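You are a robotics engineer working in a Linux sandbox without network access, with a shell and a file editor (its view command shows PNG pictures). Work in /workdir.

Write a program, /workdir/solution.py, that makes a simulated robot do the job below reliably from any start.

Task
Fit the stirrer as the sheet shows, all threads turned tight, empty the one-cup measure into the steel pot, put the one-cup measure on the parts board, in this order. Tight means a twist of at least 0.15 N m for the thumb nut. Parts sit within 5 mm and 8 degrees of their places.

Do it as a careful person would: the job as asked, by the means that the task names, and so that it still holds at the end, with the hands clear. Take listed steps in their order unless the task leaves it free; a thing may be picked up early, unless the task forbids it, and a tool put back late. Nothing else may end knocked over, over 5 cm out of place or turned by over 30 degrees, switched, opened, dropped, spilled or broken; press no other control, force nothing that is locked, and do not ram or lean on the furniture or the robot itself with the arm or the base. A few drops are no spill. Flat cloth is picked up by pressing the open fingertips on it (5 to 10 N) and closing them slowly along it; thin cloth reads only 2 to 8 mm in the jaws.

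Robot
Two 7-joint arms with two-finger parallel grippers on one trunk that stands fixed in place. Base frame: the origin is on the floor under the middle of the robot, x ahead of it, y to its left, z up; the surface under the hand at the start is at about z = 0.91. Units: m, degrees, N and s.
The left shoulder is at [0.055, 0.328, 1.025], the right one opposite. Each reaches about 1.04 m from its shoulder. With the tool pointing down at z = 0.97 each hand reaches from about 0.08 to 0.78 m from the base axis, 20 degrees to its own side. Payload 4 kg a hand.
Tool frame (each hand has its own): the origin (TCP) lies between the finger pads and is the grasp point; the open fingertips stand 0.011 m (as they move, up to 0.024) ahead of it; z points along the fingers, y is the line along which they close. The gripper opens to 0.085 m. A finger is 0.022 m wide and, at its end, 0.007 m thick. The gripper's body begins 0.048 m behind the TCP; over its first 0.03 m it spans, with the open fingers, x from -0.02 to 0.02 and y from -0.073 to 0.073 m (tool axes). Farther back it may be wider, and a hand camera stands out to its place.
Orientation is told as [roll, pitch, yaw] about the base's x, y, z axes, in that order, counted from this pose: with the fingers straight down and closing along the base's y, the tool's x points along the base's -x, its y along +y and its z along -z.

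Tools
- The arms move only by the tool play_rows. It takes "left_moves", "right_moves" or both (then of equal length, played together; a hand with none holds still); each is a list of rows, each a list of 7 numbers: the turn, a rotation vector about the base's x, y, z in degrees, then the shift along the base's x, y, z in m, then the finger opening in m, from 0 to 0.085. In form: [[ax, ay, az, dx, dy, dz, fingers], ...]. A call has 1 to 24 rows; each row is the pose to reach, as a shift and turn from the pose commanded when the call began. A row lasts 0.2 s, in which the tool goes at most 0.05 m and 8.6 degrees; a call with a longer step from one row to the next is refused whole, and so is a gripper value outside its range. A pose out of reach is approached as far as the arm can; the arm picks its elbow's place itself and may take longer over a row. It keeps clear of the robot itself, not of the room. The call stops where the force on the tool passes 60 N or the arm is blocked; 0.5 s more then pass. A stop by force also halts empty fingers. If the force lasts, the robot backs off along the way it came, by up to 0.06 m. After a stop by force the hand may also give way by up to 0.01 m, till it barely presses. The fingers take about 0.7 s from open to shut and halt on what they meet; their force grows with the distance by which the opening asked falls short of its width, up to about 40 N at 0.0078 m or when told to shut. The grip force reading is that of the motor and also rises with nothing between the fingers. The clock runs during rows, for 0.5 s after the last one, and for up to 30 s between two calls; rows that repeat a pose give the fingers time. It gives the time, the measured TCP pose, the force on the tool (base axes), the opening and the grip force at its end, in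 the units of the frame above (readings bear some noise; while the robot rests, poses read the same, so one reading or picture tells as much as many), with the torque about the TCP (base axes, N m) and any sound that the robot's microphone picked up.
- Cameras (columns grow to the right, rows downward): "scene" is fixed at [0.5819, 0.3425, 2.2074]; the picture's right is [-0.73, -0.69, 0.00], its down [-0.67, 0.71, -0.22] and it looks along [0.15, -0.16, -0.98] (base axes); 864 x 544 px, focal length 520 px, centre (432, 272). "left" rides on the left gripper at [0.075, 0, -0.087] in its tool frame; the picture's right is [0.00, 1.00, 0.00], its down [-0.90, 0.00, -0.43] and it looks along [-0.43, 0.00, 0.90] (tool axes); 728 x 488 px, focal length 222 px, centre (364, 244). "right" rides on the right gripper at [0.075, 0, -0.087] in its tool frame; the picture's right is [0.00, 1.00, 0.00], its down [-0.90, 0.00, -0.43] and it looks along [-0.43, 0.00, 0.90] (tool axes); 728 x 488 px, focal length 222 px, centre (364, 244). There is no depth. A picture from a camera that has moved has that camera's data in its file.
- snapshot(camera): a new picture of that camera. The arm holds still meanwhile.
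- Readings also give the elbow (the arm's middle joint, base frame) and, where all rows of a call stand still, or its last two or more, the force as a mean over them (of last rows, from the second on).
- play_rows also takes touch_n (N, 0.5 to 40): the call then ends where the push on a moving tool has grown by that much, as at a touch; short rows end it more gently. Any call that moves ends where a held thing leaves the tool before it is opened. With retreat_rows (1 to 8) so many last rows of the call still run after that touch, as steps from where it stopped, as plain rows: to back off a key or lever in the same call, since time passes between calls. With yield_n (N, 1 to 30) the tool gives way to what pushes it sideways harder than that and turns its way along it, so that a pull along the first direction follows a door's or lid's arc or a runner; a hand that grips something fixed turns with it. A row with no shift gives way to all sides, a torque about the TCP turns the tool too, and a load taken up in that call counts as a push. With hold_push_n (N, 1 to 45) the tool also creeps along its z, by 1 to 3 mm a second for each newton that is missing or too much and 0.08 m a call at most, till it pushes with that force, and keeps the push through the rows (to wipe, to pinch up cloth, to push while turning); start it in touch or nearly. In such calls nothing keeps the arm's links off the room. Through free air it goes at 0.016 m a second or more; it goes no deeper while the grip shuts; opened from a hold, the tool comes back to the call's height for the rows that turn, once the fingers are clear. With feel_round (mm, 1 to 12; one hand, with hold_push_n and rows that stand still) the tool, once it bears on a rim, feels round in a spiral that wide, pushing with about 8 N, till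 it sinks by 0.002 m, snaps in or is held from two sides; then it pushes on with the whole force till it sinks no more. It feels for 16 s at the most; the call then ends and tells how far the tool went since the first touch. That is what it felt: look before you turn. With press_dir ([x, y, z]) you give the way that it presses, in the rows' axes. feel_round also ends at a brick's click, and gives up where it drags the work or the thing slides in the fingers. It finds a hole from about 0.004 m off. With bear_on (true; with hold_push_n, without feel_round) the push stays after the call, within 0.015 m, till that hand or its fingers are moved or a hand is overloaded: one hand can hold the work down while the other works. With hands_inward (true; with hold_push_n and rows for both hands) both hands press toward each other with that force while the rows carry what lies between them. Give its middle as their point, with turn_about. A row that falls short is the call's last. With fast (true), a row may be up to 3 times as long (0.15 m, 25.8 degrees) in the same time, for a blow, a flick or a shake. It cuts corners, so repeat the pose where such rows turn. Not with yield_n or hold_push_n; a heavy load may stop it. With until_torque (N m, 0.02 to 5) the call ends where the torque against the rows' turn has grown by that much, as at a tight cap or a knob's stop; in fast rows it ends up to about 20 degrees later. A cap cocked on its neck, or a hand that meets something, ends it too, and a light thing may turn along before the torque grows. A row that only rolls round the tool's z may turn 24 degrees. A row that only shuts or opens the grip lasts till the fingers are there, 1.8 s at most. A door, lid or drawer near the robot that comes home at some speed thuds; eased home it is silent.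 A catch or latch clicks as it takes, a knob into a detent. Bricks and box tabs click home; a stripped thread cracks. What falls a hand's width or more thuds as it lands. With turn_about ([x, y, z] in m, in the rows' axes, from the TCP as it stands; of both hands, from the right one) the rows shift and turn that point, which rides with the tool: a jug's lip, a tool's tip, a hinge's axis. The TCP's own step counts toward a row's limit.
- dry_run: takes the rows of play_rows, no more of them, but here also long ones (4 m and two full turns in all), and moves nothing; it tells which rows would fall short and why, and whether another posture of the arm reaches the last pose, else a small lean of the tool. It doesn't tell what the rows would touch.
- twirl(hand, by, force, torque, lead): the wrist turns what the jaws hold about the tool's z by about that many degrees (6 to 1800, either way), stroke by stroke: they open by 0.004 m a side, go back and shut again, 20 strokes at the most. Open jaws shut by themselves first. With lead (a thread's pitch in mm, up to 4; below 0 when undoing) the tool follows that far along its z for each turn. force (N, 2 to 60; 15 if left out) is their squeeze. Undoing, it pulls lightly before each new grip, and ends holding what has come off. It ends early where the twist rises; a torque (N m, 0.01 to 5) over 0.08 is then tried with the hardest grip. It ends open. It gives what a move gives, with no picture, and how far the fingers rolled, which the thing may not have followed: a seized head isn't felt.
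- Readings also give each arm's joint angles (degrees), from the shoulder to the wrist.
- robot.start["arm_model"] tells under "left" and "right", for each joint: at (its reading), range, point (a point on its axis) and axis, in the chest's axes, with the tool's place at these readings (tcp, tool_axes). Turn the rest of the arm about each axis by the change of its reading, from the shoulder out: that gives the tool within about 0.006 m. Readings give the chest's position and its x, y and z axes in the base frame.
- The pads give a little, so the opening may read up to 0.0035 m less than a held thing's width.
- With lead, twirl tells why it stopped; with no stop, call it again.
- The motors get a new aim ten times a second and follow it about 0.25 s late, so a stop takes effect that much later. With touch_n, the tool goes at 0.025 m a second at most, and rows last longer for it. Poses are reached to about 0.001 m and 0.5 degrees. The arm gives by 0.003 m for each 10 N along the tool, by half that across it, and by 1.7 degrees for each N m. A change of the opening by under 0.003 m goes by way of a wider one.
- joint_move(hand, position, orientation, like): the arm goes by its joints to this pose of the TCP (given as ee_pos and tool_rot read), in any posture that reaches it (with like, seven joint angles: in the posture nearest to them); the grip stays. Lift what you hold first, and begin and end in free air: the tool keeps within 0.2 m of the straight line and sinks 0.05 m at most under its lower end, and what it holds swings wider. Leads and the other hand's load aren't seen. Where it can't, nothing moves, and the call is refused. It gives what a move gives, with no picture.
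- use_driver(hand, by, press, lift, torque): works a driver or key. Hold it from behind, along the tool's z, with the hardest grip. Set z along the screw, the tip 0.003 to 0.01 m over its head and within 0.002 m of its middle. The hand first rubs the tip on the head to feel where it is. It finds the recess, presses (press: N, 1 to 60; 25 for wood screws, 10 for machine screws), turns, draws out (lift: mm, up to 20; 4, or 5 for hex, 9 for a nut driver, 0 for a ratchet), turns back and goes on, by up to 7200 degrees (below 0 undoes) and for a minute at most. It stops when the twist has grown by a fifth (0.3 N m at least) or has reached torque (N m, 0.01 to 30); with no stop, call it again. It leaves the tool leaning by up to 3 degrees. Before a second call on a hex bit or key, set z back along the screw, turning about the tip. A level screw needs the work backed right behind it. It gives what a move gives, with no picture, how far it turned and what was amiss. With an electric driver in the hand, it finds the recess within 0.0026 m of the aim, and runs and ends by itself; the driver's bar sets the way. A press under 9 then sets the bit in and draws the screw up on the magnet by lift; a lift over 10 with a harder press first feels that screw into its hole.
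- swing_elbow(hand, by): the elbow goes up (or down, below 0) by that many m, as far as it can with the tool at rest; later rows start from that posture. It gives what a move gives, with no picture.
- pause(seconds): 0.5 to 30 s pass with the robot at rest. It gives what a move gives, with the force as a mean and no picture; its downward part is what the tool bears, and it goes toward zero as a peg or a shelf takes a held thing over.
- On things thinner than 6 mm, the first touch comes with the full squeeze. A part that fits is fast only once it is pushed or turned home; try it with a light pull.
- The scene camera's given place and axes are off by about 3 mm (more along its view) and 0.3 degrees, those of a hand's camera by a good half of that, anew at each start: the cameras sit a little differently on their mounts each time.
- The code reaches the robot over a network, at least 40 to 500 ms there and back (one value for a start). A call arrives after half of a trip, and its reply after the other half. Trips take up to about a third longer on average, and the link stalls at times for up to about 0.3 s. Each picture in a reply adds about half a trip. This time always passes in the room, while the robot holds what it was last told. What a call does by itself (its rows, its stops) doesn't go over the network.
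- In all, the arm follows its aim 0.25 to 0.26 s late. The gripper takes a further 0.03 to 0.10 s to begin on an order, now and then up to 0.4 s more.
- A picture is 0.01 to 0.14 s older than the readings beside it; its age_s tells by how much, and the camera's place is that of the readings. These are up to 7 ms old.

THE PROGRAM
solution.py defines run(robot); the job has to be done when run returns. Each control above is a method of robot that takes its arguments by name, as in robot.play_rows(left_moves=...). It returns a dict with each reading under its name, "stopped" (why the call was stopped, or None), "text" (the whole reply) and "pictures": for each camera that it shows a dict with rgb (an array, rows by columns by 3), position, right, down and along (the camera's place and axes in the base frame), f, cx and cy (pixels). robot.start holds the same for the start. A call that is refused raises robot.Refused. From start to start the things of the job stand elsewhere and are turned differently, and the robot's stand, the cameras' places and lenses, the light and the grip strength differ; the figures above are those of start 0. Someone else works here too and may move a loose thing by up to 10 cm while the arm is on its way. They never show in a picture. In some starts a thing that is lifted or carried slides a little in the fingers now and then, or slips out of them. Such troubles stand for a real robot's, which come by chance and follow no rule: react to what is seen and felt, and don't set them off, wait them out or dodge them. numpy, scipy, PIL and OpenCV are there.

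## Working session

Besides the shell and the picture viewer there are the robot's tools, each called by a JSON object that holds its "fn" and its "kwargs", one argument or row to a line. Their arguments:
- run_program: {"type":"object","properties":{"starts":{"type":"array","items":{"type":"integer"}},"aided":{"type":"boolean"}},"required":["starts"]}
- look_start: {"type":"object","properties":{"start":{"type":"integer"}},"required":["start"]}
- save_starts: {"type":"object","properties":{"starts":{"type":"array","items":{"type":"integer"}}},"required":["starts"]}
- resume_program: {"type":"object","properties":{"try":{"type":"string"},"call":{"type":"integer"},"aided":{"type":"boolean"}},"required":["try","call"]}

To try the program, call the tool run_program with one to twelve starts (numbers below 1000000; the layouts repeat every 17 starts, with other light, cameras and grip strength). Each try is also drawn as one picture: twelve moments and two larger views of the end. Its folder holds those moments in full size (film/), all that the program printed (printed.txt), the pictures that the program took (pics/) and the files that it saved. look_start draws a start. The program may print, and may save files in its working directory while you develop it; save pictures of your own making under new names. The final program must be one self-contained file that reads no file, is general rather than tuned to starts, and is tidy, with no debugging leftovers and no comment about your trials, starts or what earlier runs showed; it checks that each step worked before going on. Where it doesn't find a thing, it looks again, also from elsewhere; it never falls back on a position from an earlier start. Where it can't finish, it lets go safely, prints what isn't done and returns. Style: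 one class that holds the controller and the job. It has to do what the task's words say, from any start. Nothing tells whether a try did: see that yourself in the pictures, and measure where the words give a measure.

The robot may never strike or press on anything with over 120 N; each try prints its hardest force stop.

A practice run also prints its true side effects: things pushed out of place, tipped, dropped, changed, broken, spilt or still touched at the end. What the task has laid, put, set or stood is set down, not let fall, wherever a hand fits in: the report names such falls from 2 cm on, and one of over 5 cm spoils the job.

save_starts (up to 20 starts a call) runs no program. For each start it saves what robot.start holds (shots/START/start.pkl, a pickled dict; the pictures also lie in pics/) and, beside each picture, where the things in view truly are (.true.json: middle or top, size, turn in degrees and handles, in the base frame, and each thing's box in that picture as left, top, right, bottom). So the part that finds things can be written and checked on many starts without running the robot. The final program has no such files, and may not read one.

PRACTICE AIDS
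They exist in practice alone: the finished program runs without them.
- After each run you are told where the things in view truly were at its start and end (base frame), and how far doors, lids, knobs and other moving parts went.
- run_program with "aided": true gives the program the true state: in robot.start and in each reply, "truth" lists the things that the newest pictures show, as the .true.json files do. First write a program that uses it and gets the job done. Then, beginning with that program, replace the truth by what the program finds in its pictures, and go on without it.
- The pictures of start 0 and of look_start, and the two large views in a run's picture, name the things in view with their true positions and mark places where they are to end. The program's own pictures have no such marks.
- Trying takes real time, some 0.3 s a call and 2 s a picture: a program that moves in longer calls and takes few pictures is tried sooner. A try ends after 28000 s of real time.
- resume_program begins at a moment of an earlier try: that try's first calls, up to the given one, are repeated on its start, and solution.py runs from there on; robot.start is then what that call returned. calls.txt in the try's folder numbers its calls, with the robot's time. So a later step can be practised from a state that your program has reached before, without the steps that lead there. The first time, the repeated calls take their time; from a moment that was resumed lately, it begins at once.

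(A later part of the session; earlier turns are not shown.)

```bash
sed -n 800,1150p /workdir/solution.py
```

```text
        if not -0.008 < self.held_place()[2] - POT_FLOOR < 0.045:
            raise RuntimeError("the paddle did not reach the pot's floor")
        self.let_go(0.07)
        self.shaft = at_height(self.pot, SHAFT_TOP)

    def fit_bridge(self):
        if self.retries and not self.held:
            self.find_shaft()
        azimuth = wrap(self.handle + 90, 180)
        self.pick("bridge", lambda angle: wrap(angle + 50, 180) - 50, self.tilt_for(at_height(self.pot, RIM + 0.1), azimuth))

        def above(z):
            return self.holding_at(at_height(self.shaft, z), self.angle_for(azimuth, self.handle + 90, 180))

        self.hover(lambda: above(RIM + 0.085), RIM + 0.1, extra=ring(0.0076, n=16), spin=(1, 1, 2))
        self.settle(*above(STUD_TOP + 0.015), self.held[1])
        self.lower(0.05)
        if BRIDGE_TOP + 0.003 < self.held_place()[2] < STUD_TOP + 0.003:
            self.press(6)
        if BRIDGE_TOP + 0.009 < self.held_place()[2] < STUD_TOP + 0.003:
            self.follow([self.pose()] * 8, feel_round=3, hold_push_n=10, press_dir=DOWNWARD)
        if abs(self.held_place()[2] - BRIDGE_TOP) > 0.009:
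            raise RuntimeError("the bridge did not go down over the shaft")
        self.let_go()

    def fit_crank(self):
        if not self.held:
            self.hex = self.handle + wrap(self.hex_angle(self.find_shaft()) - self.handle, 60)

        def knob(z):
            return at_height(self.shaft + CRANK_ARM * heading(self.hex), z)

        self.pick("crank", lambda angle: angle + 90, self.tilt_for(knob(RIM + 0.11), self.hex + 90))
        self.hover(lambda: self.holding_at(knob(RIM + 0.07), self.hex), RIM + 0.11, spin=(2, 2, 2))
        self.feed(knob(CRANK_TOP), self.hex, vec(-CRANK_ARM, 0, 0), 0.022, 0.0035, 0.0008)
        self.let_go(0.035)

    def nut_pose(self, azimuth, top=NUT_TOP):
        return self.grip_pose("nut", at_height(self.shaft, top + 0.0015), 0.0, lean(azimuth, self.stroke_range()[0]))

    def stroke_range(self):
        """The tool's tilt and the azimuths between which the hand turns the nut."""
        middle = self.outward(self.shaft)
        return self.tilt_for(at_height(self.shaft, NUT_TOP + 0.02), middle + 36), middle + 36, middle - 36

    def turned(self, by, rate):
        """Poses that turn the tool about the shaft."""
        here, tool = self.pose()
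        return [(self.shaft + yaw(a) @ (here - self.shaft), yaw(a) @ tool)
                for a in np.linspace(0, by, int(np.ceil(abs(by) / rate)) + 1)[1:]]

    def start_nut(self):
        """Sets the nut on the stud and gives it a first turn, unless an earlier attempt has left it covering the stud."""
        if not self.held and not self.spot_shaft("stud", STUD_TOP + 0.055):
            if self.retries:
                return
            raise RuntimeError("the paddle's stud is not to be seen")
        tilt, first, last = self.stroke_range()
        self.pick("nut", lambda _: -70 + 20 * self.retries, tilt)
        aside, gripped = 0.05 * heading(self.handle + 180), self.held[1]
        self.hover(lambda: self.holding_at(at_height(self.shaft + aside, STUD_TOP + 0.06), self.angle_for(first)),
                   RIM + 0.11, spin=(0, 0, 0))
        if self.retries < 2 and length((self.held[1] - gripped)[::2]) > 0.0012:
            raise RuntimeError("the nut has slid in the fingers")
        self.move(self.holding_at(at_height(self.shaft, STUD_TOP + 0.05), self.angle_for(first)))
        self.feed(at_height(self.shaft, NUT_TOP + 0.006), self.angle_for(first), np.zeros(3), 0.009, 0.002, 0.0012)
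        self.follow([self.pose()] * 3 + self.turned(last - first, 8.0), hold_push_n=8, press_dir=DOWNWARD)
        self.release_nut()
        self.rise(0.04)
        if self.find("stud", self.look_into_pot(), at_height(self.shaft, STUD_TOP), 0.006, 0.0, 0.55):
            raise RuntimeError("the nut is not on its stud")

    def grip_nut(self, azimuth, top):
        """Comes to the nut, from above if not beside it already. Tells how hard the jaws can push it down without sliding."""
        place, tool = self.nut_pose(azimuth, top)
        self.opening["left"] = 0.036
        self.move(*[(place + 0.03 * UP, tool)] * (length(self.pose()[0] - place) > 0.025), (place, tool))
        self.close_on("nut")
        return float(np.clip(0.45 * self.now["left_finger_force"], 10.5, 15))

    def release_nut(self):
        if self.now["left_ft_force"][2] > 4:
            self.press(1)
        self.fingers(0.036)

    def run_nut_down(self):
        """Turns the nut stroke by stroke, pressing the paddle on to the pot's floor so that it does not turn along."""
        self.align_stirrer(20)
        _, first, last = self.stroke_range()
        self.grip_nut(first, NUT_TOP + 0.001)
        for _ in range(45):
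            poses = [self.pose()] * 2 + self.turned(last - first, 8.2)
            poses += [(*poses[-1], 0.036)] + [self.nut_pose(a) for a in np.linspace(last, first, 11)[1:]]
            if self.follow(poses, until_torque=0.13, hold_push_n=11, press_dir=DOWNWARD):
                return self.release_nut()
            self.close_on("nut")
        raise RuntimeError("the nut does not come to its seat")

    def centre_crank(self):
        """The nut has dragged the crank to the end of its play: eases the nut and nudges the knob back with an open finger."""
        _, first, last = self.stroke_range()
        push = self.grip_nut(last, NUT_TOP + 0.003)
        self.follow([self.pose()] * 5 + self.turned(first - last, 5.0), hold_push_n=push, press_dir=DOWNWARD)
        self.release_nut()
        self.rise(0.05)
        angle = self.find_stirrer()
        goal = angle + CRANK_PLAY
        for _ in range(3):
            knob, miss = at_height(self.shaft + CRANK_ARM * heading(angle), CRANK_TOP), wrap(goal - angle)
            place, tool = self.grip_pose("crank", knob, angle, lean(angle + 25, self.tilt_for(knob + 0.08 * UP, angle + 25)))
            self.opening["left"] = 0.036
            self.move((place + 0.03 * UP, tool), (place, tool))
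            nudge = self.turned(miss + 8.5 * np.sign(miss), 1.5)
            self.follow(nudge + nudge[-1:] + nudge[::-2][:3])
            self.rise(0.04)
            angle = self.find_stirrer()
            if abs(wrap(goal - angle)) < 3.5:
                break

    def tighten_nut(self):
        """Twists the nut about as hard as the paddle, pressed on to the pot's floor, can hold against."""
        for more in (0.08, 0.05, 0.02, 0.0):
            self.run_nut_down()
            push = self.grip_nut(self.stroke_range()[1], NUT_TOP + 0.003)
            twist = max(0.02 * push + more, 0.22)
            poses = [self.pose()] * 6 + self.turned(-45, 2.5)
            tight = self.follow(poses, until_torque=twist, hold_push_n=push, press_dir=DOWNWARD)
            self.release_nut()
            self.rise(0.05)
            if tight:
                return
        raise RuntimeError("the nut does not get tight")

    def find_stirrer(self):
        """Looks down on the stirrer, notes where its shaft is and tells which way the crank points."""
        view = self.look_into_pot()
        knob = self.red_knob(view, at_height(self.shaft, CRANK_TOP), 0.06, 0.031)
        if knob is None:
            raise RuntimeError("the crank is not to be seen")
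        angle = bearing(knob - self.shaft)
        knob = at_height(self.shaft + CRANK_ARM * heading(angle), CRANK_TOP)
        knob, axes, _ = self.fit(view, SHAPES["crank"][0], knob, yaw(angle), vec(0.003, 0.003, 0), vec(0, 0, 3))
        self.shaft = at_height(knob - CRANK_ARM * axes[:, 0], SHAFT_TOP)
        return bearing(axes[:, 0])

    def align_stirrer(self, within=2.5):
        """Turns and slides the whole stirrer by its nut till it stands as the sheet shows."""
        for slack in (1.0, 1.0, 1.25, 1.5):
            twist, shift = wrap(self.handle - self.find_stirrer()), at_height(self.pot - self.shaft, 0)
            if abs(twist) < slack * within and length(shift) < 0.0008 * slack * within:
                return
            twist = np.clip(twist, -60, 60)
            self.grip_nut(self.outward(self.shaft) - twist / 2, NUT_TOP + 0.002)
            poses = self.turned(twist, 3.0) + self.turned(twist, 3.0)[-1:] * 3
            self.follow([(p + shift * (k + 1) / len(poses), a) for k, (p, a) in enumerate(poses)])
            self.shaft = self.shaft + shift
            self.release_nut()
            self.rise(0.04)
        raise RuntimeError("the stirrer does not stay in the middle of the pot")

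    def thermometer_is_in(self):
        """Finds the bridge's small hole and tells whether the thermometer's dial stands over it."""
        guess = at_height(self.shaft + HOLE_SPACING * heading(wrap(self.handle + 90, 180)), BRIDGE_TOP)
        place = at_height(guess, RIM + 0.095)
        azimuth = self.outward(place)
        self.opening["left"] = OPEN
        self.travel(place, lean(azimuth, self.tilt_for(place, azimuth)), RIM + 0.1)
        view = self.look()
        seen = self.find("bridge", view, at_height(self.shaft, BRIDGE_TOP), 0.012, 0.0, 0.3)
        if not seen:
            raise RuntimeError("the bridge is not to be seen")
        guess = seen[0] + HOLE_SPACING * heading(wrap(seen[1], 180))
        self.hole = self.fit(view, ring(0.0027, n=16), guess, np.eye(3), vec(0.0005, 0.0005, 0), 0.0, (2, 1.5))[0]
        dial = self.find("thermometer", view, at_height(guess, DIAL_TOP), 0.006, 0.002, 0.6)
        return bool(dial) and length((dial[0] - guess)[:2]) < 0.006 and dial[0][2] < DIAL_TOP + 0.006

    def measure_stem(self):
        """Shows the thermometer to the right camera from two sides and finds where its tip is."""
        station, tilt = vec(0.55, -0.05, COUNTER + 0.29), np.degrees(np.arccos(-self.held[2][2, 2]))
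        self.travel(station, lean(0, tilt), RIM + 0.21 if self.retries else station[2])
        self.measure_held(self.look(), spin=(0, 0, 0), sink=0.003)
        self.move((station + vec(-0.02, -0.15, -0.05), lean(50, 58)), hand="right")
        directions, offsets = [], []
        for azimuth in (0, -70):
            self.move((station, lean(azimuth, tilt)))
            view, (here, tool) = self.look("right"), self.pose()
            top, down = here + tool @ self.held[1], -tool @ self.held[2][:, 2]
            side = np.cross(top - view["at"], down)
            side /= length(side)
            depth, across = np.arange(0.03, STEM - 0.004, 0.001), np.arange(-0.035, 0.035, 0.0002)
            rgb, _ = self.sample(view, top + depth[:, None, None] * down + across[:, None] * side)
            left, right = (rgb - np.roll(rgb, k, 1) for k in (14, -14))
            ridge = np.minimum(np.sqrt(np.maximum((left * right).mean(2), 0)) - 0.25 * abs(left - right).mean(2), 30)
            rows, share = np.arange(len(depth)), depth / STEM
            score, tip = max((ridge[rows, np.searchsorted(across, a + (b - a) * share - 0.0001)].mean(), b)
                             for a in np.arange(-0.001, 0.0011, 0.0005) for b in np.arange(-0.03, 0.03, 0.0001))
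            if score < 6:
                self.move(RIGHT_PARK, hand="right")
                raise RuntimeError("the thermometer's stem is not to be made out")
            directions.append(self.held[2].T @ tool.T @ side)
            offsets.append(tip)
        self.move(RIGHT_PARK, hand="right")
        x, y = np.linalg.solve(np.array(directions)[:, :2], offsets)
        self.held = *self.held[:2], self.held[2] @ turn(np.degrees([y / STEM, -x / STEM, 0]))

    def fit_thermometer(self):
        if not self.held and self.thermometer_is_in():
            return
        azimuth = self.outward(self.hole) - 5
        tilt = self.tilt_for(at_height(self.hole, BRIDGE_TOP + STEM + 0.03), azimuth, 46)
        self.pick("thermometer", lambda _: -55 + 15 * self.retries, tilt, 0.08)
        self.measure_stem()
        angle = self.angle_for(azimuth)
        beside = at_height(self.hole + 0.2 * heading(self.handle + 225), BRIDGE_TOP + STEM + 0.06)
        self.travel(*self.holding_at(beside, angle), beside[2])
        self.move(self.holding_at(self.hole + (STEM + 0.02) * UP, angle))
        self.feed(self.hole + (STEM - 0.008) * UP, angle, -STEM * UP, 0.013, 0.002, 0.0015)
        drop = self.held_place()[2] - DIAL_TOP
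        self.lower(drop + 0.01, 3.0, drop - 0.008)
        if self.held_place()[2] > DIAL_TOP + 0.015:
            raise RuntimeError("the thermometer did not go all the way in")
        self.let_go(0.06)
        if not self.thermometer_is_in():
            raise RuntimeError("the thermometer is not to be seen in its place")
        if self.retries:
            self.align_stirrer()

    def take_cup(self):
        """Grips the cup's handle from its end, having turned the cup on the spot if the arm cannot come from there."""
        if self.held:
            return
        seen = self.seek("cup", self.cup, 0.25)
        for _ in range(3):
            place, angle = seen
            fitting = [a for a in range(-90, 61, 5)
                       if self.stretch(*self.grip_pose("cup", place, a + 180, lean(a, 55))) > SHORTEST]
            twist = min((wrap(a + 180 - angle) for a in fitting), key=abs)
            if abs(twist) < 8:
                self.grasp("cup", seen, lambda angle: angle + 180, 55)
                return self.rise(0.02)
            azimuth = wrap(angle + twist / 2, 180) - twist / 2
            place, angle = self.grasp("cup", seen, lambda angle: azimuth + wrap(angle - azimuth, 180), 0)
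            steps = np.linspace(0, twist, int(abs(twist) / 5) + 2)[1:]
            self.follow([self.holding_at(place, angle + a) for a in steps])
            self.let_go(0.07)
            seen = place, angle + twist
        raise RuntimeError("the cup's handle cannot be reached")

    def pouring(self, roll):
        """The tool's pose that has the cup's lip just over the open half of the pot."""
        _, offset, turned = self.held
        side = 90 + wrap(self.handle + 90, 180)
        level = np.clip(np.degrees(np.arccos(-turned[2, 2])), 50, 80)
        tool = lean(side - 81, np.interp(roll, [0, 90, 160], [level, max(level, 72), 85])) @ yaw(roll)
        axis = tool @ turned[:, 2]
        low = -UP - 0.15 * max(1 - roll / 60, 0) * heading(side)
        low -= axis * (axis @ low)
        lip = at_height(self.pot + 0.072 * heading(side), RIM + np.interp(roll, [0, 50, 75], [0.08, 0.044, 0.024]))
        return lip - CUP_RADIUS * low / length(low) - tool @ offset, tool

    def graininess(self, view):
        """How much fine contrast the inside of the held cup shows."""
        _, offset, turned = self.held
        inside = view["tcp"] + (offset + self.grid(vec(-0.006, 0, -0.018), 16, 0.001) @ turned.T) @ view["tool"].T
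        light = np.log(self.sample(view, inside)[0].mean(2) + 10)
        return float(np.median(abs(light - cv2.GaussianBlur(light, None, 2.5))))

    def empty_cup(self):
        self.take_cup()
        self.hover(lambda: (self.pouring(0)[0] + 0.04 * UP, self.pouring(0)[1]), RIM + 0.12, **CUP_PLAY)
        self.move(self.pouring(0))
        self.follow([self.pouring(roll) for roll in np.r_[np.arange(5, 60, 5), np.arange(60, 146, 2), [145] * 4]])
        self.follow([self.pouring(roll) for roll in np.linspace(145, 0, 23)[1:]])
        self.rise(0.02)
        view = self.look()
        self.measure_held(view, **CUP_PLAY)
        if self.graininess(view) > 0.05:
            raise RuntimeError("the cup is not empty yet")

    def put_cup(self):
        """Brings the cup down beside the pot, levels it on the counter and carries it low to the board."""
        self.take_cup()
        (here, tool), angle = self.pose(), bearing(self.on_board(0.05) - self.board[0]) + 15
        beside, level = self.pot + 0.23 * heading(175), lean(angle + 180, 55)
        self.move((at_height(here, max(here[2], RIM + 0.09)), tool), (at_height(beside, RIM + 0.095), lean(20, 45)),
                  (at_height(beside, COUNTER + 0.16), lean(-20, 25)), (at_height(beside, COUNTER + 0.115), level))
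        self.lower(0.08, 4.0, 0.05)
        self.rise(0.022)
        here, _ = self.pose()
        self.find_board()
        place = self.cup = self.standing("cup", self.on_board(0.05))
        self.move((at_height(self.grip_pose("cup", place, angle, level)[0], here[2]), level))
        if not self.lower(0.035):
            raise RuntimeError("the cup does not stand on the board")
        self.let_go()
        self.opening["left"] = OPEN
        self.move((self.pose()[0] + 0.1 * UP, lean(angle + 180, 35)))
        seen = self.find("cup", self.look(), place, 0.15) or self.seek("cup", place, 0.15)
        self.find_board()
        if any(abs((seen[0] - self.board[0]) @ yaw(self.board[1]))[:2] > (0.12, 0.055)):
            raise RuntimeError("the cup is not well on the board")

    def find_board(self):
        """Finds the board again, with the scene camera if that shows it."""
        self.board = self.find("board", self.look("scene"), self.board[0], 0.15) or self.seek("board", self.board[0], 0.15)

    # ---------------------------------------------------------------- the job

    def attempt(self, step):
        """Does a step, backing off and beginning it again where it goes wrong. Tells whether it got done."""
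        for self.retries in range(4):
            try:
                if self.retries:
                    self.retake()
                step()
                return True
            except (RuntimeError, self.robot.Refused) as trouble:
                print(f"Trouble: {trouble}.")
                self.back_off()
        return False

    def back_off(self):
        """Gets the hand clear and, if the arm has wound itself up, brings it back to its first posture."""
        with suppress(RuntimeError, self.robot.Refused):
            if not self.held:
                self.fingers(min(max(self.now["left_gripper_width"] + 0.015, 0.036), OPEN))
            self.rise(0.04)
        if not self.held and max(abs(vec(*self.now["left_joint angles"]) - LEFT_POSTURE)[:6]) > 110:
            with suppress(RuntimeError, self.robot.Refused):
                self.rise(max(LEFT_HOME[0][2] - self.pose()[0][2], 0.01))
            if self.pose()[0][2] > RIM + 0.12:
                with suppress(self.robot.Refused):
                    self.change_posture("left", *LEFT_HOME, LEFT_POSTURE)

    def run(self):
        steps = [(self.prepare, "find the pot and the parts board"), (self.fit_paddle, "stand the paddle in the pot"),
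                 (self.fit_bridge, "lay the bridge over the shaft"), (self.fit_crank, "put the crank on"),
                 (self.start_nut, "start the thumb nut"), (self.run_nut_down, "run the nut down"),
                 (self.centre_crank, "set the crank square on the shaft"),
                 (self.tighten_nut, "tighten the nut"), (self.align_stirrer, "centre the stirrer"),
                 (self.fit_thermometer, "put the thermometer in"), (self.empty_cup, "empty the measure into the pot"),
                 (self.put_cup, "put the measure on the parts board")]
        while steps and self.attempt(steps[0][0]):
            steps.pop(0)
        if self.held:
            self.attempt(self.put_back)
        print("Not done: " + "; ".join(words for _, words in steps) + "." if steps else "Done.")


def run(robot):
    StirrerJob(robot).run()
```

{"fn": "run_program", "kwargs": {
  "starts": [256,257,258,259,260,261,262,263,264,265],
  "aided": false
}}

```text
start 256: the program ran to its end; ended at 685 s after 296 calls; force stops 0; side effects: none; picture: runs/055_start256/film.png
truly, at the start (base frame, m): stirring paddle middle [0.522, 0.064, 0.992], turned -45.0 degrees; stirrer bridge middle [0.593, -0.133, 0.934], turned -90.0 degrees; crank arm middle [0.471, -0.075, 0.94], turned -82.0 degrees; milk thermometer middle [0.495, -0.228, 0.98], turned -90.0 degrees; thumb nut middle [0.488, -0.157, 0.926], turned -90.0 degrees; one-cup measure middle [0.497, 0.315, 0.936], turned -14.0 degrees; steel pot middle [0.811, 0.166, 1.0], turned -64.0 degrees; parts board top [0.523, -0.061, 0.918], turned -90.0 degrees; parts board middle [0.523, -0.061, 0.939], turned -90.0 degrees; kitchen scale tare button middle [0.674, 0.48, 0.929], slid to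 -0.0 (shut 0.0, open 0.002); top left drawer unit drawer middle [0.622, 0.322, 0.779], slid to 0.0 (shut 0.0, open 0.475); glass measuring jug middle [0.757, -0.223, 0.968], turned -78.0 degrees
truly, at the end (base frame, m): stirring paddle middle [0.771, 0.249, 1.007], turned -63.0 degrees; stirrer bridge middle [0.77, 0.25, 1.046], turned 28.0 degrees; crank arm middle [0.781, 0.229, 1.085], turned -63.0 degrees; milk thermometer middle [0.842, 0.287, 1.014], turned -43.0 degrees; thumb nut middle [0.771, 0.249, 1.079], turned -13.0 degrees; one-cup measure middle [0.515, 0.035, 0.944], turned 105.0 degrees; steel pot middle [0.811, 0.165, 1.0], turned -64.0 degrees; parts board middle [0.523, -0.061, 0.939], turned -90.0 degrees; milk bottle cap middle [0.849, -0.098, 1.158], turned -90.0 degrees; orange bottle cap middle [0.793, -0.627, 1.085], turned 178.0 degrees; glass milk bottle middle [0.849, -0.098, 1.036], turned -90.0 degrees; short whisk middle [0.87, 0.028, 0.937], turned 2.0 degrees; lid middle [0.753, -0.885, 1.141], turned -152.0 degrees; glass measuring jug middle [0.757, -0.223, 0.968], turned -78.0 degrees; small milk bottle middle [0.793, -0.627, 1.0], turned 178.0 degrees; orange bottle cap middle [0.84, -0.566, 1.085], turned -128.0 degrees
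truly, parts that move: kitchen scale tare button slides from 0 (shut) to 2 (open) mm: -0 at the start, -0 to -0 on the way, -0 at the end; top left drawer unit drawer slides from 0 (shut) to 475 (open) mm: 0 at the start, 0 to 0 on the way, 0 at the end; dial turns from 0 (shut) to 355 (open) degrees: 0 at the start, 0 to 0 on the way, 0 at the end
Done.

start 257: the program ran to its end; ended at 718 s after 284 calls; force stops 0; side effects: none; picture: runs/055_start257/film.png
truly, at the start (base frame, m): stirring paddle middle [0.563, -0.041, 0.992], turned -46.0 degrees; stirrer bridge middle [0.628, -0.239, 0.934], turned -91.0 degrees; crank arm middle [0.508, -0.178, 0.94], turned -83.0 degrees; milk thermometer middle [0.528, -0.332, 0.98], turned -91.0 degrees; thumb nut middle [0.523, -0.26, 0.926], turned -91.0 degrees; one-cup measure middle [0.565, 0.212, 0.936], turned 77.0 degrees; steel pot middle [0.861, 0.066, 1.0], turned -64.0 degrees; parts board top [0.56, -0.166, 0.918], turned -91.0 degrees; parts board middle [0.56, -0.166, 0.939], turned -91.0 degrees; kitchen scale tare button middle [0.724, 0.38, 0.929], slid to -0.0 (shut 0.0, open 0.002); cooker oven dial middle [0.44, 0.63, 0.833], turned to 0.0 degrees (shut 0.0, open 260.0)
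truly, at the end (base frame, m): stirring paddle middle [0.819, 0.151, 1.007], turned -64.0 degrees; stirrer bridge middle [0.82, 0.15, 1.046], turned 26.0 degrees; crank arm middle [0.829, 0.13, 1.085], turned -65.0 degrees; milk thermometer middle [0.892, 0.186, 1.014], turned -50.0 degrees; thumb nut middle [0.819, 0.151, 1.079], turned -14.0 degrees; one-cup measure middle [0.552, -0.072, 0.944], turned 104.0 degrees; steel pot middle [0.861, 0.065, 1.0], turned -64.0 degrees; parts board top [0.56, -0.166, 0.918], turned -91.0 degrees; parts board middle [0.56, -0.166, 0.939], turned -91.0 degrees; milk bottle cap middle [0.899, -0.198, 1.158], turned -90.0 degrees; glass milk bottle middle [0.899, -0.198, 1.036], turned -90.0 degrees; short whisk middle [0.92, -0.072, 0.937], turned 2.0 degrees; glass measuring jug middle [0.807, -0.323, 0.968], turned -78.0 degrees; orange bottle cap middle [0.843, -0.727, 1.085], turned 178.0 degrees
truly, parts that move: kitchen scale tare button slides from 0 (shut) to 2 (open) mm: -0 at the start, -0 to -0 on the way, -0 at the end; cooker oven dial turns from 0 (shut) to 260 (open) degrees: 0 at the start, 0 to 0 on the way, 0 at the end; dial turns from 0 (shut) to 355 (open) degrees: 0 at the start, 0 to 0 on the way, 0 at the end; top left drawer unit drawer slides from 0 (shut) to 475 (open) mm: 0 at the start, 0 to 0 on the way, 0 at the end; left base cupboard door turns from 0 (shut) to 108 (open) degrees: 0 at the start, 0 to 0 on the way, 0 at the end; second left drawer unit drawer slides from 0 (shut) to 475 (open) mm: 0 at the start, 0 to 0 on the way, 0 at the end
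Done.

start 258: the program ran to its end; ended at 636 s after 276 calls; force stops 0; side effects: none; picture: runs/055_start258/film.png
truly, at the start (base frame, m): stirring paddle middle [0.512, -0.023, 0.992], turned -43.0 degrees; stirrer bridge middle [0.588, -0.218, 0.934], turned -88.0 degrees; crank arm middle [0.465, -0.163, 0.94], turned -80.0 degrees; milk thermometer middle [0.492, -0.315, 0.98], turned -88.0 degrees; thumb nut middle [0.484, -0.244, 0.926], turned -88.0 degrees; one-cup measure middle [0.497, 0.212, 0.936], turned 174.0 degrees; steel pot middle [0.811, 0.066, 1.0], turned -64.0 degrees; parts board top [0.516, -0.148, 0.918], turned -88.0 degrees; parts board middle [0.516, -0.148, 0.939], turned -88.0 degrees; kitchen scale tare button middle [0.674, 0.38, 0.929], slid to -0.0 (shut 0.0, open 0.002); cooker oven dial middle [0.39, 0.63, 0.833], turned to 0.0 degrees (shut 0.0, open 260.0); glass measuring jug middle [0.757, -0.323, 0.968], turned -78.0 degrees; top left drawer unit drawer middle [0.622, 0.222, 0.779], slid to 0.0 (shut 0.0, open 0.475); kitchen scale middle [0.76, 0.435, 0.919], turned -90.0 degrees
truly, at the end (base frame, m): stirring paddle middle [0.77, 0.15, 1.007], turned -65.0 degrees; stirrer bridge middle [0.77, 0.15, 1.046], turned 28.0 degrees; crank arm middle [0.781, 0.129, 1.085], turned -63.0 degrees; milk thermometer middle [0.84, 0.188, 1.014], turned -48.0 degrees; thumb nut middle [0.77, 0.15, 1.079], turned -14.0 degrees; one-cup measure middle [0.495, -0.052, 0.944], turned 107.0 degrees; steel pot middle [0.811, 0.065, 1.0], turned -64.0 degrees; parts board top [0.516, -0.148, 0.918], turned -88.0 degrees; parts board middle [0.516, -0.148, 0.939], turned -88.0 degrees; milk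 bottle cap middle [0.849, -0.198, 1.158], turned -90.0 degrees; orange bottle cap middle [0.793, -0.727, 1.085], turned 178.0 degrees; glass milk bottle middle [0.849, -0.198, 1.036], turned -90.0 degrees; short whisk middle [0.87, -0.072, 0.937], turned 2.0 degrees; small milk bottle middle [0.793, -0.727, 1.0], turned 178.0 degrees; orange bottle cap middle [0.84, -0.666, 1.085], turned -128.0 degrees; glass measuring jug middle [0.757, -0.323, 0.968], turned -78.0 degrees
truly, parts that move: kitchen scale tare button slides from 0 (shut) to 2 (open) mm: -0 at the start, -0 to -0 on the way, -0 at the end; cooker oven dial turns from 0 (shut) to 260 (open) degrees: 0 at the start, 0 to 0 on the way, 0 at the end; top left drawer unit drawer slides from 0 (shut) to 475 (open) mm: 0 at the start, 0 to 0 on the way, 0 at the end; dial turns from 0 (shut) to 355 (open) degrees: 0 at the start, 0 to 0 on the way, 0 at the end
Done.

start 259: the program ran to its end; ended at 662 s after 285 calls; force stops 0; side effects: none; picture: runs/055_start259/film.png
truly, at the start (base frame, m): stirring paddle middle [0.412, 0.014, 0.992], turned -42.0 degrees; stirrer bridge middle [0.494, -0.179, 0.934], turned -87.0 degrees; crank arm middle [0.369, -0.128, 0.94], turned -79.0 degrees; milk thermometer middle [0.401, -0.279, 0.98], turned -87.0 degrees; thumb nut middle [0.391, -0.208, 0.926], turned -87.0 degrees; one-cup measure middle [0.396, 0.307, 0.936], turned 159.0 degrees; steel pot middle [0.711, 0.116, 1.0], turned -64.0 degrees; parts board top [0.42, -0.111, 0.918], turned -87.0 degrees; kitchen scale tare button middle [0.574, 0.43, 0.929], slid to -0.0 (shut 0.0, open 0.002); parts board middle [0.42, -0.111, 0.939], turned -87.0 degrees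; glass measuring jug middle [0.657, -0.273, 0.968], turned -78.0 degrees; short wooden spoon middle [0.66, 0.362, 0.918], turned 0.0 degrees; kitchen scale middle [0.66, 0.485, 0.919], turned -90.0 degrees; black pot trivet middle [0.67, 0.2, 0.919], turned -90.0 degrees; top left drawer unit drawer middle [0.522, 0.272, 0.779], slid to 0.0 (shut 0.0, open 0.475); milk bottle cap middle [0.749, -0.148, 1.158], turned -90.0 degrees
truly, at the end (base frame, m): stirring paddle middle [0.672, 0.2, 1.007], turned -61.0 degrees; stirrer bridge middle [0.672, 0.199, 1.046], turned 28.0 degrees; crank arm middle [0.682, 0.179, 1.085], turned -63.0 degrees; milk thermometer middle [0.743, 0.236, 1.014], turned -45.0 degrees; thumb nut middle [0.672, 0.2, 1.079], turned -13.0 degrees; one-cup measure middle [0.398, -0.022, 0.944], turned 108.0 degrees; steel pot middle [0.712, 0.115, 1.0], turned -64.0 degrees; parts board top [0.42, -0.111, 0.918], turned -86.0 degrees; parts board middle [0.42, -0.111, 0.939], turned -86.0 degrees; orange bottle cap middle [0.693, -0.677, 1.085], turned 178.0 degrees; orange bottle cap middle [0.74, -0.616, 1.085], turned -128.0 degrees; small milk bottle middle [0.693, -0.677, 1.0], turned 178.0 degrees; small milk bottle middle [0.74, -0.616, 1.0], turned -128.0 degrees; lid middle [0.653, -0.935, 1.141], turned -152.0 degrees; milk bottle cap middle [0.749, -0.148, 1.158], turned -90.0 degrees; glass milk bottle middle [0.749, -0.148, 1.036], turned -90.0 degrees
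truly, parts that move: kitchen scale tare button slides from 0 (shut) to 2 (open) mm: -0 at the start, -0 to -0 on the way, -0 at the end; top left drawer unit drawer slides from 0 (shut) to 475 (open) mm: 0 at the start, 0 to 0 on the way, 0 at the end; dial turns from 0 (shut) to 355 (open) degrees: 0 at the start, 0 to 0 on the way, 0 at the end; cooker oven dial turns from 0 (shut) to 260 (open) degrees: 0 at the start, 0 to 0 on the way, 0 at the end
Done.

start 260: the program ran to its end; ended at 689 s after 298 calls; force stops 0; side effects: none; picture: runs/055_start260/film.png
truly, at the start (base frame, m): stirring paddle middle [0.469, 0.163, 0.992], turned -41.0 degrees; stirrer bridge middle [0.551, -0.029, 0.934], turned -86.0 degrees; crank arm middle [0.426, 0.022, 0.94], turned -78.0 degrees; milk thermometer middle [0.459, -0.13, 0.98], turned -86.0 degrees; thumb nut middle [0.448, -0.059, 0.926], turned -86.0 degrees; one-cup measure middle [0.456, 0.379, 0.936], turned -165.0 degrees; steel pot middle [0.761, 0.216, 1.0], turned -64.0 degrees; parts board top [0.477, 0.038, 0.918], turned -86.0 degrees; black pot trivet middle [0.72, 0.3, 0.919], turned -90.0 degrees; kitchen scale tare button middle [0.624, 0.53, 0.929], slid to -0.0 (shut 0.0, open 0.002); short wooden spoon middle [0.71, 0.462, 0.918], turned 0.0 degrees; top left drawer unit drawer middle [0.572, 0.372, 0.779], slid to 0.0 (shut 0.0, open 0.475); parts board middle [0.477, 0.038, 0.939], turned -86.0 degrees; kitchen scale middle [0.71, 0.585, 0.919], turned -90.0 degrees; glass measuring jug middle [0.707, -0.173, 0.968], turned -78.0 degrees; orange bottle cap middle [0.743, -0.577, 1.085], turned 178.0 degrees
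truly, at the end (base frame, m): stirring paddle middle [0.723, 0.3, 1.007], turned -64.0 degrees; stirrer bridge middle [0.723, 0.301, 1.046], turned 26.0 degrees; crank arm middle [0.734, 0.28, 1.085], turned -63.0 degrees; milk thermometer middle [0.796, 0.336, 1.014], turned -33.0 degrees; thumb nut middle [0.723, 0.3, 1.079], turned -7.0 degrees; one-cup measure middle [0.457, 0.151, 0.944], turned 109.0 degrees; steel pot middle [0.762, 0.216, 1.0], turned -64.0 degrees; parts board top [0.477, 0.038, 0.918], turned -86.0 degrees; parts board middle [0.477, 0.038, 0.939], turned -86.0 degrees; orange bottle cap middle [0.743, -0.577, 1.085], turned 178.0 degrees; lid middle [0.703, -0.835, 1.141], turned -152.0 degrees; cream carton middle [0.703, -0.835, 1.026], turned -152.0 degrees; small milk bottle middle [0.743, -0.577, 1.0], turned 178.0 degrees; milk bottle cap middle [0.799, -0.048, 1.158], turned -90.0 degrees; orange bottle cap middle [0.79, -0.516, 1.085], turned -128.0 degrees; short whisk middle [0.82, 0.078, 0.937], turned 2.0 degrees
truly, parts that move: kitchen scale tare button slides from 0 (shut) to 2 (open) mm: -0 at the start, -0 to -0 on the way, -0 at the end; top left drawer unit drawer slides from 0 (shut) to 475 (open) mm: 0 at the start, 0 to 0 on the way, 0 at the end; dial turns from 0 (shut) to 355 (open) degrees: 0 at the start, 0 to 0 on the way, 0 at the end
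Trouble: the nut is not on its stud.
Done.

start 261: the program ran to its end; ended at 643 s after 276 calls; force stops 0; side effects: none; picture: runs/055_start261/film.png
truly, at the start (base frame, m): stirring paddle middle [0.47, 0.031, 0.992], turned -42.0 degrees; stirrer bridge middle [0.549, -0.163, 0.934], turned -87.0 degrees; crank arm middle [0.424, -0.109, 0.94], turned -79.0 degrees; milk thermometer middle [0.454, -0.262, 0.98], turned -87.0 degrees; thumb nut middle [0.445, -0.19, 0.926], turned -87.0 degrees; one-cup measure middle [0.459, 0.221, 0.936], turned -5.0 degrees; steel pot middle [0.761, 0.166, 1.0], turned -64.0 degrees; parts board top [0.475, -0.094, 0.918], turned -87.0 degrees; parts board middle [0.475, -0.094, 0.939], turned -87.0 degrees; kitchen scale tare button middle [0.624, 0.48, 0.929], slid to -0.0 (shut 0.0, open 0.002); glass measuring jug middle [0.707, -0.223, 0.968], turned -78.0 degrees; top left drawer unit drawer middle [0.572, 0.322, 0.779], slid to 0.0 (shut 0.0, open 0.475); black pot trivet middle [0.72, 0.25, 0.919], turned -90.0 degrees; short wooden spoon middle [0.71, 0.412, 0.918], turned 0.0 degrees; kitchen scale middle [0.71, 0.535, 0.919], turned -90.0 degrees
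truly, at the end (base frame, m): stirring paddle middle [0.722, 0.249, 1.007], turned -62.0 degrees; stirrer bridge middle [0.722, 0.248, 1.046], turned 26.0 degrees; crank arm middle [0.733, 0.228, 1.085], turned -63.0 degrees; milk thermometer middle [0.793, 0.283, 1.014], turned -40.0 degrees; thumb nut middle [0.722, 0.249, 1.079], turned -9.0 degrees; one-cup measure middle [0.463, -0.003, 0.944], turned 107.0 degrees; steel pot middle [0.762, 0.165, 1.0], turned -64.0 degrees; parts board top [0.475, -0.094, 0.918], turned -87.0 degrees; parts board middle [0.475, -0.094, 0.939], turned -87.0 degrees; orange bottle cap middle [0.743, -0.627, 1.085], turned 178.0 degrees; milk bottle cap middle [0.799, -0.098, 1.158], turned -90.0 degrees; lid middle [0.703, -0.885, 1.141], turned -152.0 degrees; small milk bottle middle [0.743, -0.627, 1.0], turned 178.0 degrees; glass milk bottle middle [0.799, -0.098, 1.036], turned -90.0 degrees; orange bottle cap middle [0.79, -0.566, 1.085], turned -128.0 degrees; short whisk middle [0.82, 0.028, 0.937], turned 2.0 degrees
truly, parts that move: kitchen scale tare button slides from 0 (shut) to 2 (open) mm: -0 at the start, -0 to -0 on the way, -0 at the end; top left drawer unit drawer slides from 0 (shut) to 475 (open) mm: 0 at the start, 0 to 0 on the way, 0 at the end; dial turns from 0 (shut) to 355 (open) degrees: 0 at the start, 0 to 0 on the way, 0 at the end
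Done.

start 262: the program ran to its end; ended at 654 s after 285 calls; force stops 0; side effects: none; picture: runs/055_start262/film.png
truly, at the start (base frame, m): stirring paddle middle [0.403, 0.083, 0.992], turned -45.0 degrees; stirrer bridge middle [0.473, -0.114, 0.934], turned -90.0 degrees; crank arm middle [0.351, -0.055, 0.94], turned -82.0 degrees; milk thermometer middle [0.374, -0.209, 0.98], turned -90.0 degrees; thumb nut middle [0.368, -0.137, 0.926], turned -90.0 degrees; one-cup measure middle [0.404, 0.341, 0.936], turned 68.0 degrees; steel pot middle [0.711, 0.116, 1.0], turned -64.0 degrees; parts board top [0.403, -0.042, 0.918], turned -90.0 degrees; kitchen scale tare button middle [0.574, 0.43, 0.929], slid to -0.0 (shut 0.0, open 0.002); glass measuring jug middle [0.657, -0.273, 0.968], turned -78.0 degrees; parts board middle [0.403, -0.042, 0.939], turned -90.0 degrees; short wooden spoon middle [0.66, 0.362, 0.918], turned 0.0 degrees; kitchen scale middle [0.66, 0.485, 0.919], turned -90.0 degrees; black pot trivet middle [0.67, 0.2, 0.919], turned -90.0 degrees; top left drawer unit drawer middle [0.522, 0.272, 0.779], slid to 0.0 (shut 0.0, open 0.475); milk bottle cap middle [0.749, -0.148, 1.158], turned -90.0 degrees
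truly, at the end (base frame, m): stirring paddle middle [0.671, 0.199, 1.007], turned -60.0 degrees; stirrer bridge middle [0.672, 0.199, 1.046], turned 26.0 degrees; crank arm middle [0.682, 0.179, 1.085], turned -63.0 degrees; milk thermometer middle [0.745, 0.234, 1.014], turned -48.0 degrees; thumb nut middle [0.671, 0.199, 1.079], turned -10.0 degrees; one-cup measure middle [0.378, 0.065, 0.944], turned 108.0 degrees; steel pot middle [0.712, 0.115, 1.0], turned -64.0 degrees; parts board top [0.403, -0.042, 0.918], turned -90.0 degrees; parts board middle [0.403, -0.042, 0.939], turned -90.0 degrees; orange bottle cap middle [0.693, -0.677, 1.085], turned 178.0 degrees; orange bottle cap middle [0.74, -0.616, 1.085], turned -128.0 degrees; small milk bottle middle [0.693, -0.677, 1.0], turned 178.0 degrees; small milk bottle middle [0.74, -0.616, 1.0], turned -128.0 degrees; lid middle [0.653, -0.935, 1.141], turned -152.0 degrees; cream carton middle [0.653, -0.935, 1.026], turned -152.0 degrees; milk bottle cap middle [0.749, -0.148, 1.158], turned -90.0 degrees
truly, parts that move: kitchen scale tare button slides from 0 (shut) to 2 (open) mm: -0 at the start, -0 to -0 on the way, -0 at the end; top left drawer unit drawer slides from 0 (shut) to 475 (open) mm: 0 at the start, 0 to 0 on the way, 0 at the end; dial turns from 0 (shut) to 355 (open) degrees: 0 at the start, 0 to 0 on the way, 0 at the end
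Done.

start 263: the program ran to its end; ended at 699 s after 278 calls; force stops 0; side effects: none; picture: runs/055_start263/film.png
truly, at the start (base frame, m): stirring paddle middle [0.452, -0.109, 0.992], turned -44.0 degrees; stirrer bridge middle [0.525, -0.305, 0.934], turned -89.0 degrees; crank arm middle [0.403, -0.248, 0.94], turned -81.0 degrees; milk thermometer middle [0.428, -0.401, 0.98], turned -89.0 degrees; thumb nut middle [0.421, -0.329, 0.926], turned -89.0 degrees; one-cup measure middle [0.469, 0.145, 0.936], turned 15.0 degrees; steel pot middle [0.761, 0.016, 1.0], turned -64.0 degrees; parts board top [0.454, -0.234, 0.918], turned -89.0 degrees; parts board middle [0.454, -0.234, 0.939], turned -89.0 degrees; kitchen scale tare button middle [0.624, 0.33, 0.929], slid to -0.0 (shut 0.0, open 0.002); glass measuring jug middle [0.707, -0.373, 0.968], turned -78.0 degrees; cooker oven dial middle [0.34, 0.58, 0.833], turned to 0.0 degrees (shut 0.0, open 260.0); kitchen scale middle [0.71, 0.385, 0.919], turned -90.0 degrees; short wooden spoon middle [0.71, 0.262, 0.918], turned 0.0 degrees; top left drawer unit drawer middle [0.572, 0.172, 0.779], slid to 0.0 (shut 0.0, open 0.475); milk bottle cap middle [0.799, -0.248, 1.158], turned -90.0 degrees
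truly, at the end (base frame, m): stirring paddle middle [0.721, 0.099, 1.007], turned -63.0 degrees; stirrer bridge middle [0.721, 0.099, 1.046], turned 27.0 degrees; crank arm middle [0.732, 0.079, 1.085], turned -63.0 degrees; milk thermometer middle [0.792, 0.136, 1.014], turned -49.0 degrees; thumb nut middle [0.721, 0.099, 1.079], turned -25.0 degrees; one-cup measure middle [0.444, -0.139, 0.944], turned 105.0 degrees; steel pot middle [0.762, 0.015, 1.0], turned -64.0 degrees; parts board top [0.454, -0.234, 0.918], turned -89.0 degrees; parts board middle [0.454, -0.234, 0.939], turned -89.0 degrees; orange bottle cap middle [0.743, -0.777, 1.085], turned 178.0 degrees; milk bottle cap middle [0.799, -0.248, 1.158], turned -90.0 degrees; orange bottle cap middle [0.79, -0.716, 1.085], turned -128.0 degrees; small milk bottle middle [0.743, -0.777, 1.0], turned 178.0 degrees; glass milk bottle middle [0.799, -0.248, 1.036], turned -90.0 degrees; short whisk middle [0.82, -0.122, 0.937], turned 2.0 degrees; glass measuring jug middle [0.707, -0.373, 0.968], turned -78.0 degrees
truly, parts that move: kitchen scale tare button slides from 0 (shut) to 2 (open) mm: -0 at the start, -0 to -0 on the way, -0 at the end; cooker oven dial turns from 0 (shut) to 260 (open) degrees: 0 at the start, 0 to 0 on the way, 0 at the end; top left drawer unit drawer slides from 0 (shut) to 475 (open) mm: 0 at the start, 0 to 0 on the way, 0 at the end; dial turns from 0 (shut) to 355 (open) degrees: 0 at the start, 0 to 0 on the way, 0 at the end
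Done.

start 264: the program ran to its end; ended at 235 s after 115 calls; force stops 0; side effects: none; picture: runs/055_start264/film.png
truly, at the start (base frame, m): stirring paddle middle [0.465, 0.077, 0.992], turned -42.0 degrees; stirrer bridge middle [0.545, -0.116, 0.934], turned -87.0 degrees; crank arm middle [0.421, -0.064, 0.94], turned -79.0 degrees; milk thermometer middle [0.451, -0.216, 0.98], turned -87.0 degrees; thumb nut middle [0.441, -0.145, 0.926], turned -87.0 degrees; one-cup measure middle [0.481, 0.32, 0.936], turned -128.0 degrees; steel pot middle [0.761, 0.166, 1.0], turned -64.0 degrees; parts board top [0.472, -0.048, 0.918], turned -87.0 degrees; kitchen scale tare button middle [0.624, 0.48, 0.929], slid to -0.0 (shut 0.0, open 0.002); parts board middle [0.472, -0.048, 0.939], turned -87.0 degrees; glass measuring jug middle [0.707, -0.223, 0.968], turned -78.0 degrees; top left drawer unit drawer middle [0.572, 0.322, 0.779], slid to 0.0 (shut 0.0, open 0.475); black pot trivet middle [0.72, 0.25, 0.919], turned -90.0 degrees; short wooden spoon middle [0.71, 0.412, 0.918], turned 0.0 degrees; kitchen scale middle [0.71, 0.535, 0.919], turned -90.0 degrees
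truly, at the end (base frame, m): stirring paddle middle [0.719, 0.25, 1.007], turned -63.0 degrees; stirrer bridge middle [0.719, 0.25, 1.046], turned 26.0 degrees; crank arm middle [0.432, -0.104, 0.93], turned -74.0 degrees; milk thermometer middle [0.451, -0.216, 0.98], turned -87.0 degrees; thumb nut middle [0.444, -0.149, 0.926], turned -90.0 degrees; one-cup measure middle [0.481, 0.32, 0.936], turned -128.0 degrees; steel pot middle [0.761, 0.166, 1.0], turned -64.0 degrees; parts board top [0.472, -0.048, 0.918], turned -87.0 degrees; parts board middle [0.472, -0.048, 0.939], turned -87.0 degrees; glass measuring jug middle [0.707, -0.223, 0.968], turned -78.0 degrees; orange bottle cap middle [0.743, -0.627, 1.085], turned 178.0 degrees; lid middle [0.703, -0.885, 1.141], turned -152.0 degrees; small milk bottle middle [0.743, -0.627, 1.0], turned 178.0 degrees; glass milk bottle middle [0.799, -0.098, 1.036], turned -90.0 degrees; orange bottle cap middle [0.79, -0.566, 1.085], turned -128.0 degrees; cream carton middle [0.703, -0.885, 1.026], turned -152.0 degrees
truly, parts that move: kitchen scale tare button slides from 0 (shut) to 2 (open) mm: -0 at the start, -0 to -0 on the way, -0 at the end; top left drawer unit drawer slides from 0 (shut) to 475 (open) mm: 0 at the start, 0 to 0 on the way, 0 at the end; dial turns from 0 (shut) to 355 (open) degrees: 0 at the start, 0 to 0 on the way, 0 at the end
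Trouble: the crank left the fingers.
Trouble: something is in the way to the fallen crank.
Trouble: something is in the way to the fallen crank.
Trouble: something is in the way to the fallen crank.
Not done: put the crank on; start the thumb nut; run the nut down; set the crank square on the shaft; tighten the nut; centre the stirrer; put the thermometer in; empty the measure into the pot; put the measure on the parts board.

start 265: the program ran to its end; ended at 677 s after 299 calls; force stops 0; side effects: none; picture: runs/055_start265/film.png
truly, at the start (base frame, m): stirring paddle middle [0.459, 0.025, 0.992], turned -44.0 degrees; stirrer bridge middle [0.531, -0.172, 0.934], turned -89.0 degrees; crank arm middle [0.408, -0.114, 0.94], turned -81.0 degrees; milk thermometer middle [0.433, -0.267, 0.98], turned -89.0 degrees; thumb nut middle [0.426, -0.196, 0.926], turned -89.0 degrees; one-cup measure middle [0.437, 0.307, 0.936], turned 25.0 degrees; steel pot middle [0.761, 0.116, 1.0], turned -64.0 degrees; parts board top [0.46, -0.1, 0.918], turned -89.0 degrees; parts board middle [0.46, -0.1, 0.939], turned -89.0 degrees; kitchen scale tare button middle [0.624, 0.43, 0.929], slid to -0.0 (shut 0.0, open 0.002); glass measuring jug middle [0.707, -0.273, 0.968], turned -78.0 degrees; top left drawer unit drawer middle [0.572, 0.272, 0.779], slid to 0.0 (shut 0.0, open 0.475); short wooden spoon middle [0.71, 0.362, 0.918], turned 0.0 degrees; kitchen scale middle [0.71, 0.485, 0.919], turned -90.0 degrees; black pot trivet middle [0.72, 0.2, 0.919], turned -90.0 degrees
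truly, at the end (base frame, m): stirring paddle middle [0.722, 0.199, 1.007], turned -62.0 degrees; stirrer bridge middle [0.722, 0.199, 1.046], turned 27.0 degrees; crank arm middle [0.732, 0.178, 1.085], turned -63.0 degrees; milk thermometer middle [0.793, 0.236, 1.014], turned -47.0 degrees; thumb nut middle [0.722, 0.199, 1.079], turned -10.0 degrees; one-cup measure middle [0.445, -0.013, 0.944], turned 105.0 degrees; steel pot middle [0.761, 0.115, 1.0], turned -64.0 degrees; parts board top [0.46, -0.1, 0.918], turned -89.0 degrees; parts board middle [0.46, -0.1, 0.939], turned -89.0 degrees; orange bottle cap middle [0.743, -0.677, 1.085], turned 178.0 degrees; small milk bottle middle [0.743, -0.677, 1.0], turned 178.0 degrees; orange bottle cap middle [0.79, -0.616, 1.085], turned -128.0 degrees; milk bottle cap middle [0.799, -0.148, 1.158], turned -90.0 degrees; lid middle [0.703, -0.935, 1.141], turned -152.0 degrees; glass milk bottle middle [0.799, -0.148, 1.036], turned -90.0 degrees; short whisk middle [0.82, -0.022, 0.937], turned 2.0 degrees
truly, parts that move: kitchen scale tare button slides from 0 (shut) to 2 (open) mm: -0 at the start, -0 to -0 on the way, -0 at the end; top left drawer unit drawer slides from 0 (shut) to 475 (open) mm: 0 at the start, 0 to 0 on the way, 0 at the end; dial turns from 0 (shut) to 355 (open) degrees: 0 at the start, 0 to 0 on the way, 0 at the end; cooker oven dial turns from 0 (shut) to 260 (open) degrees: 0 at the start, 0 to 0 on the way, 0 at the end
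Done.
```

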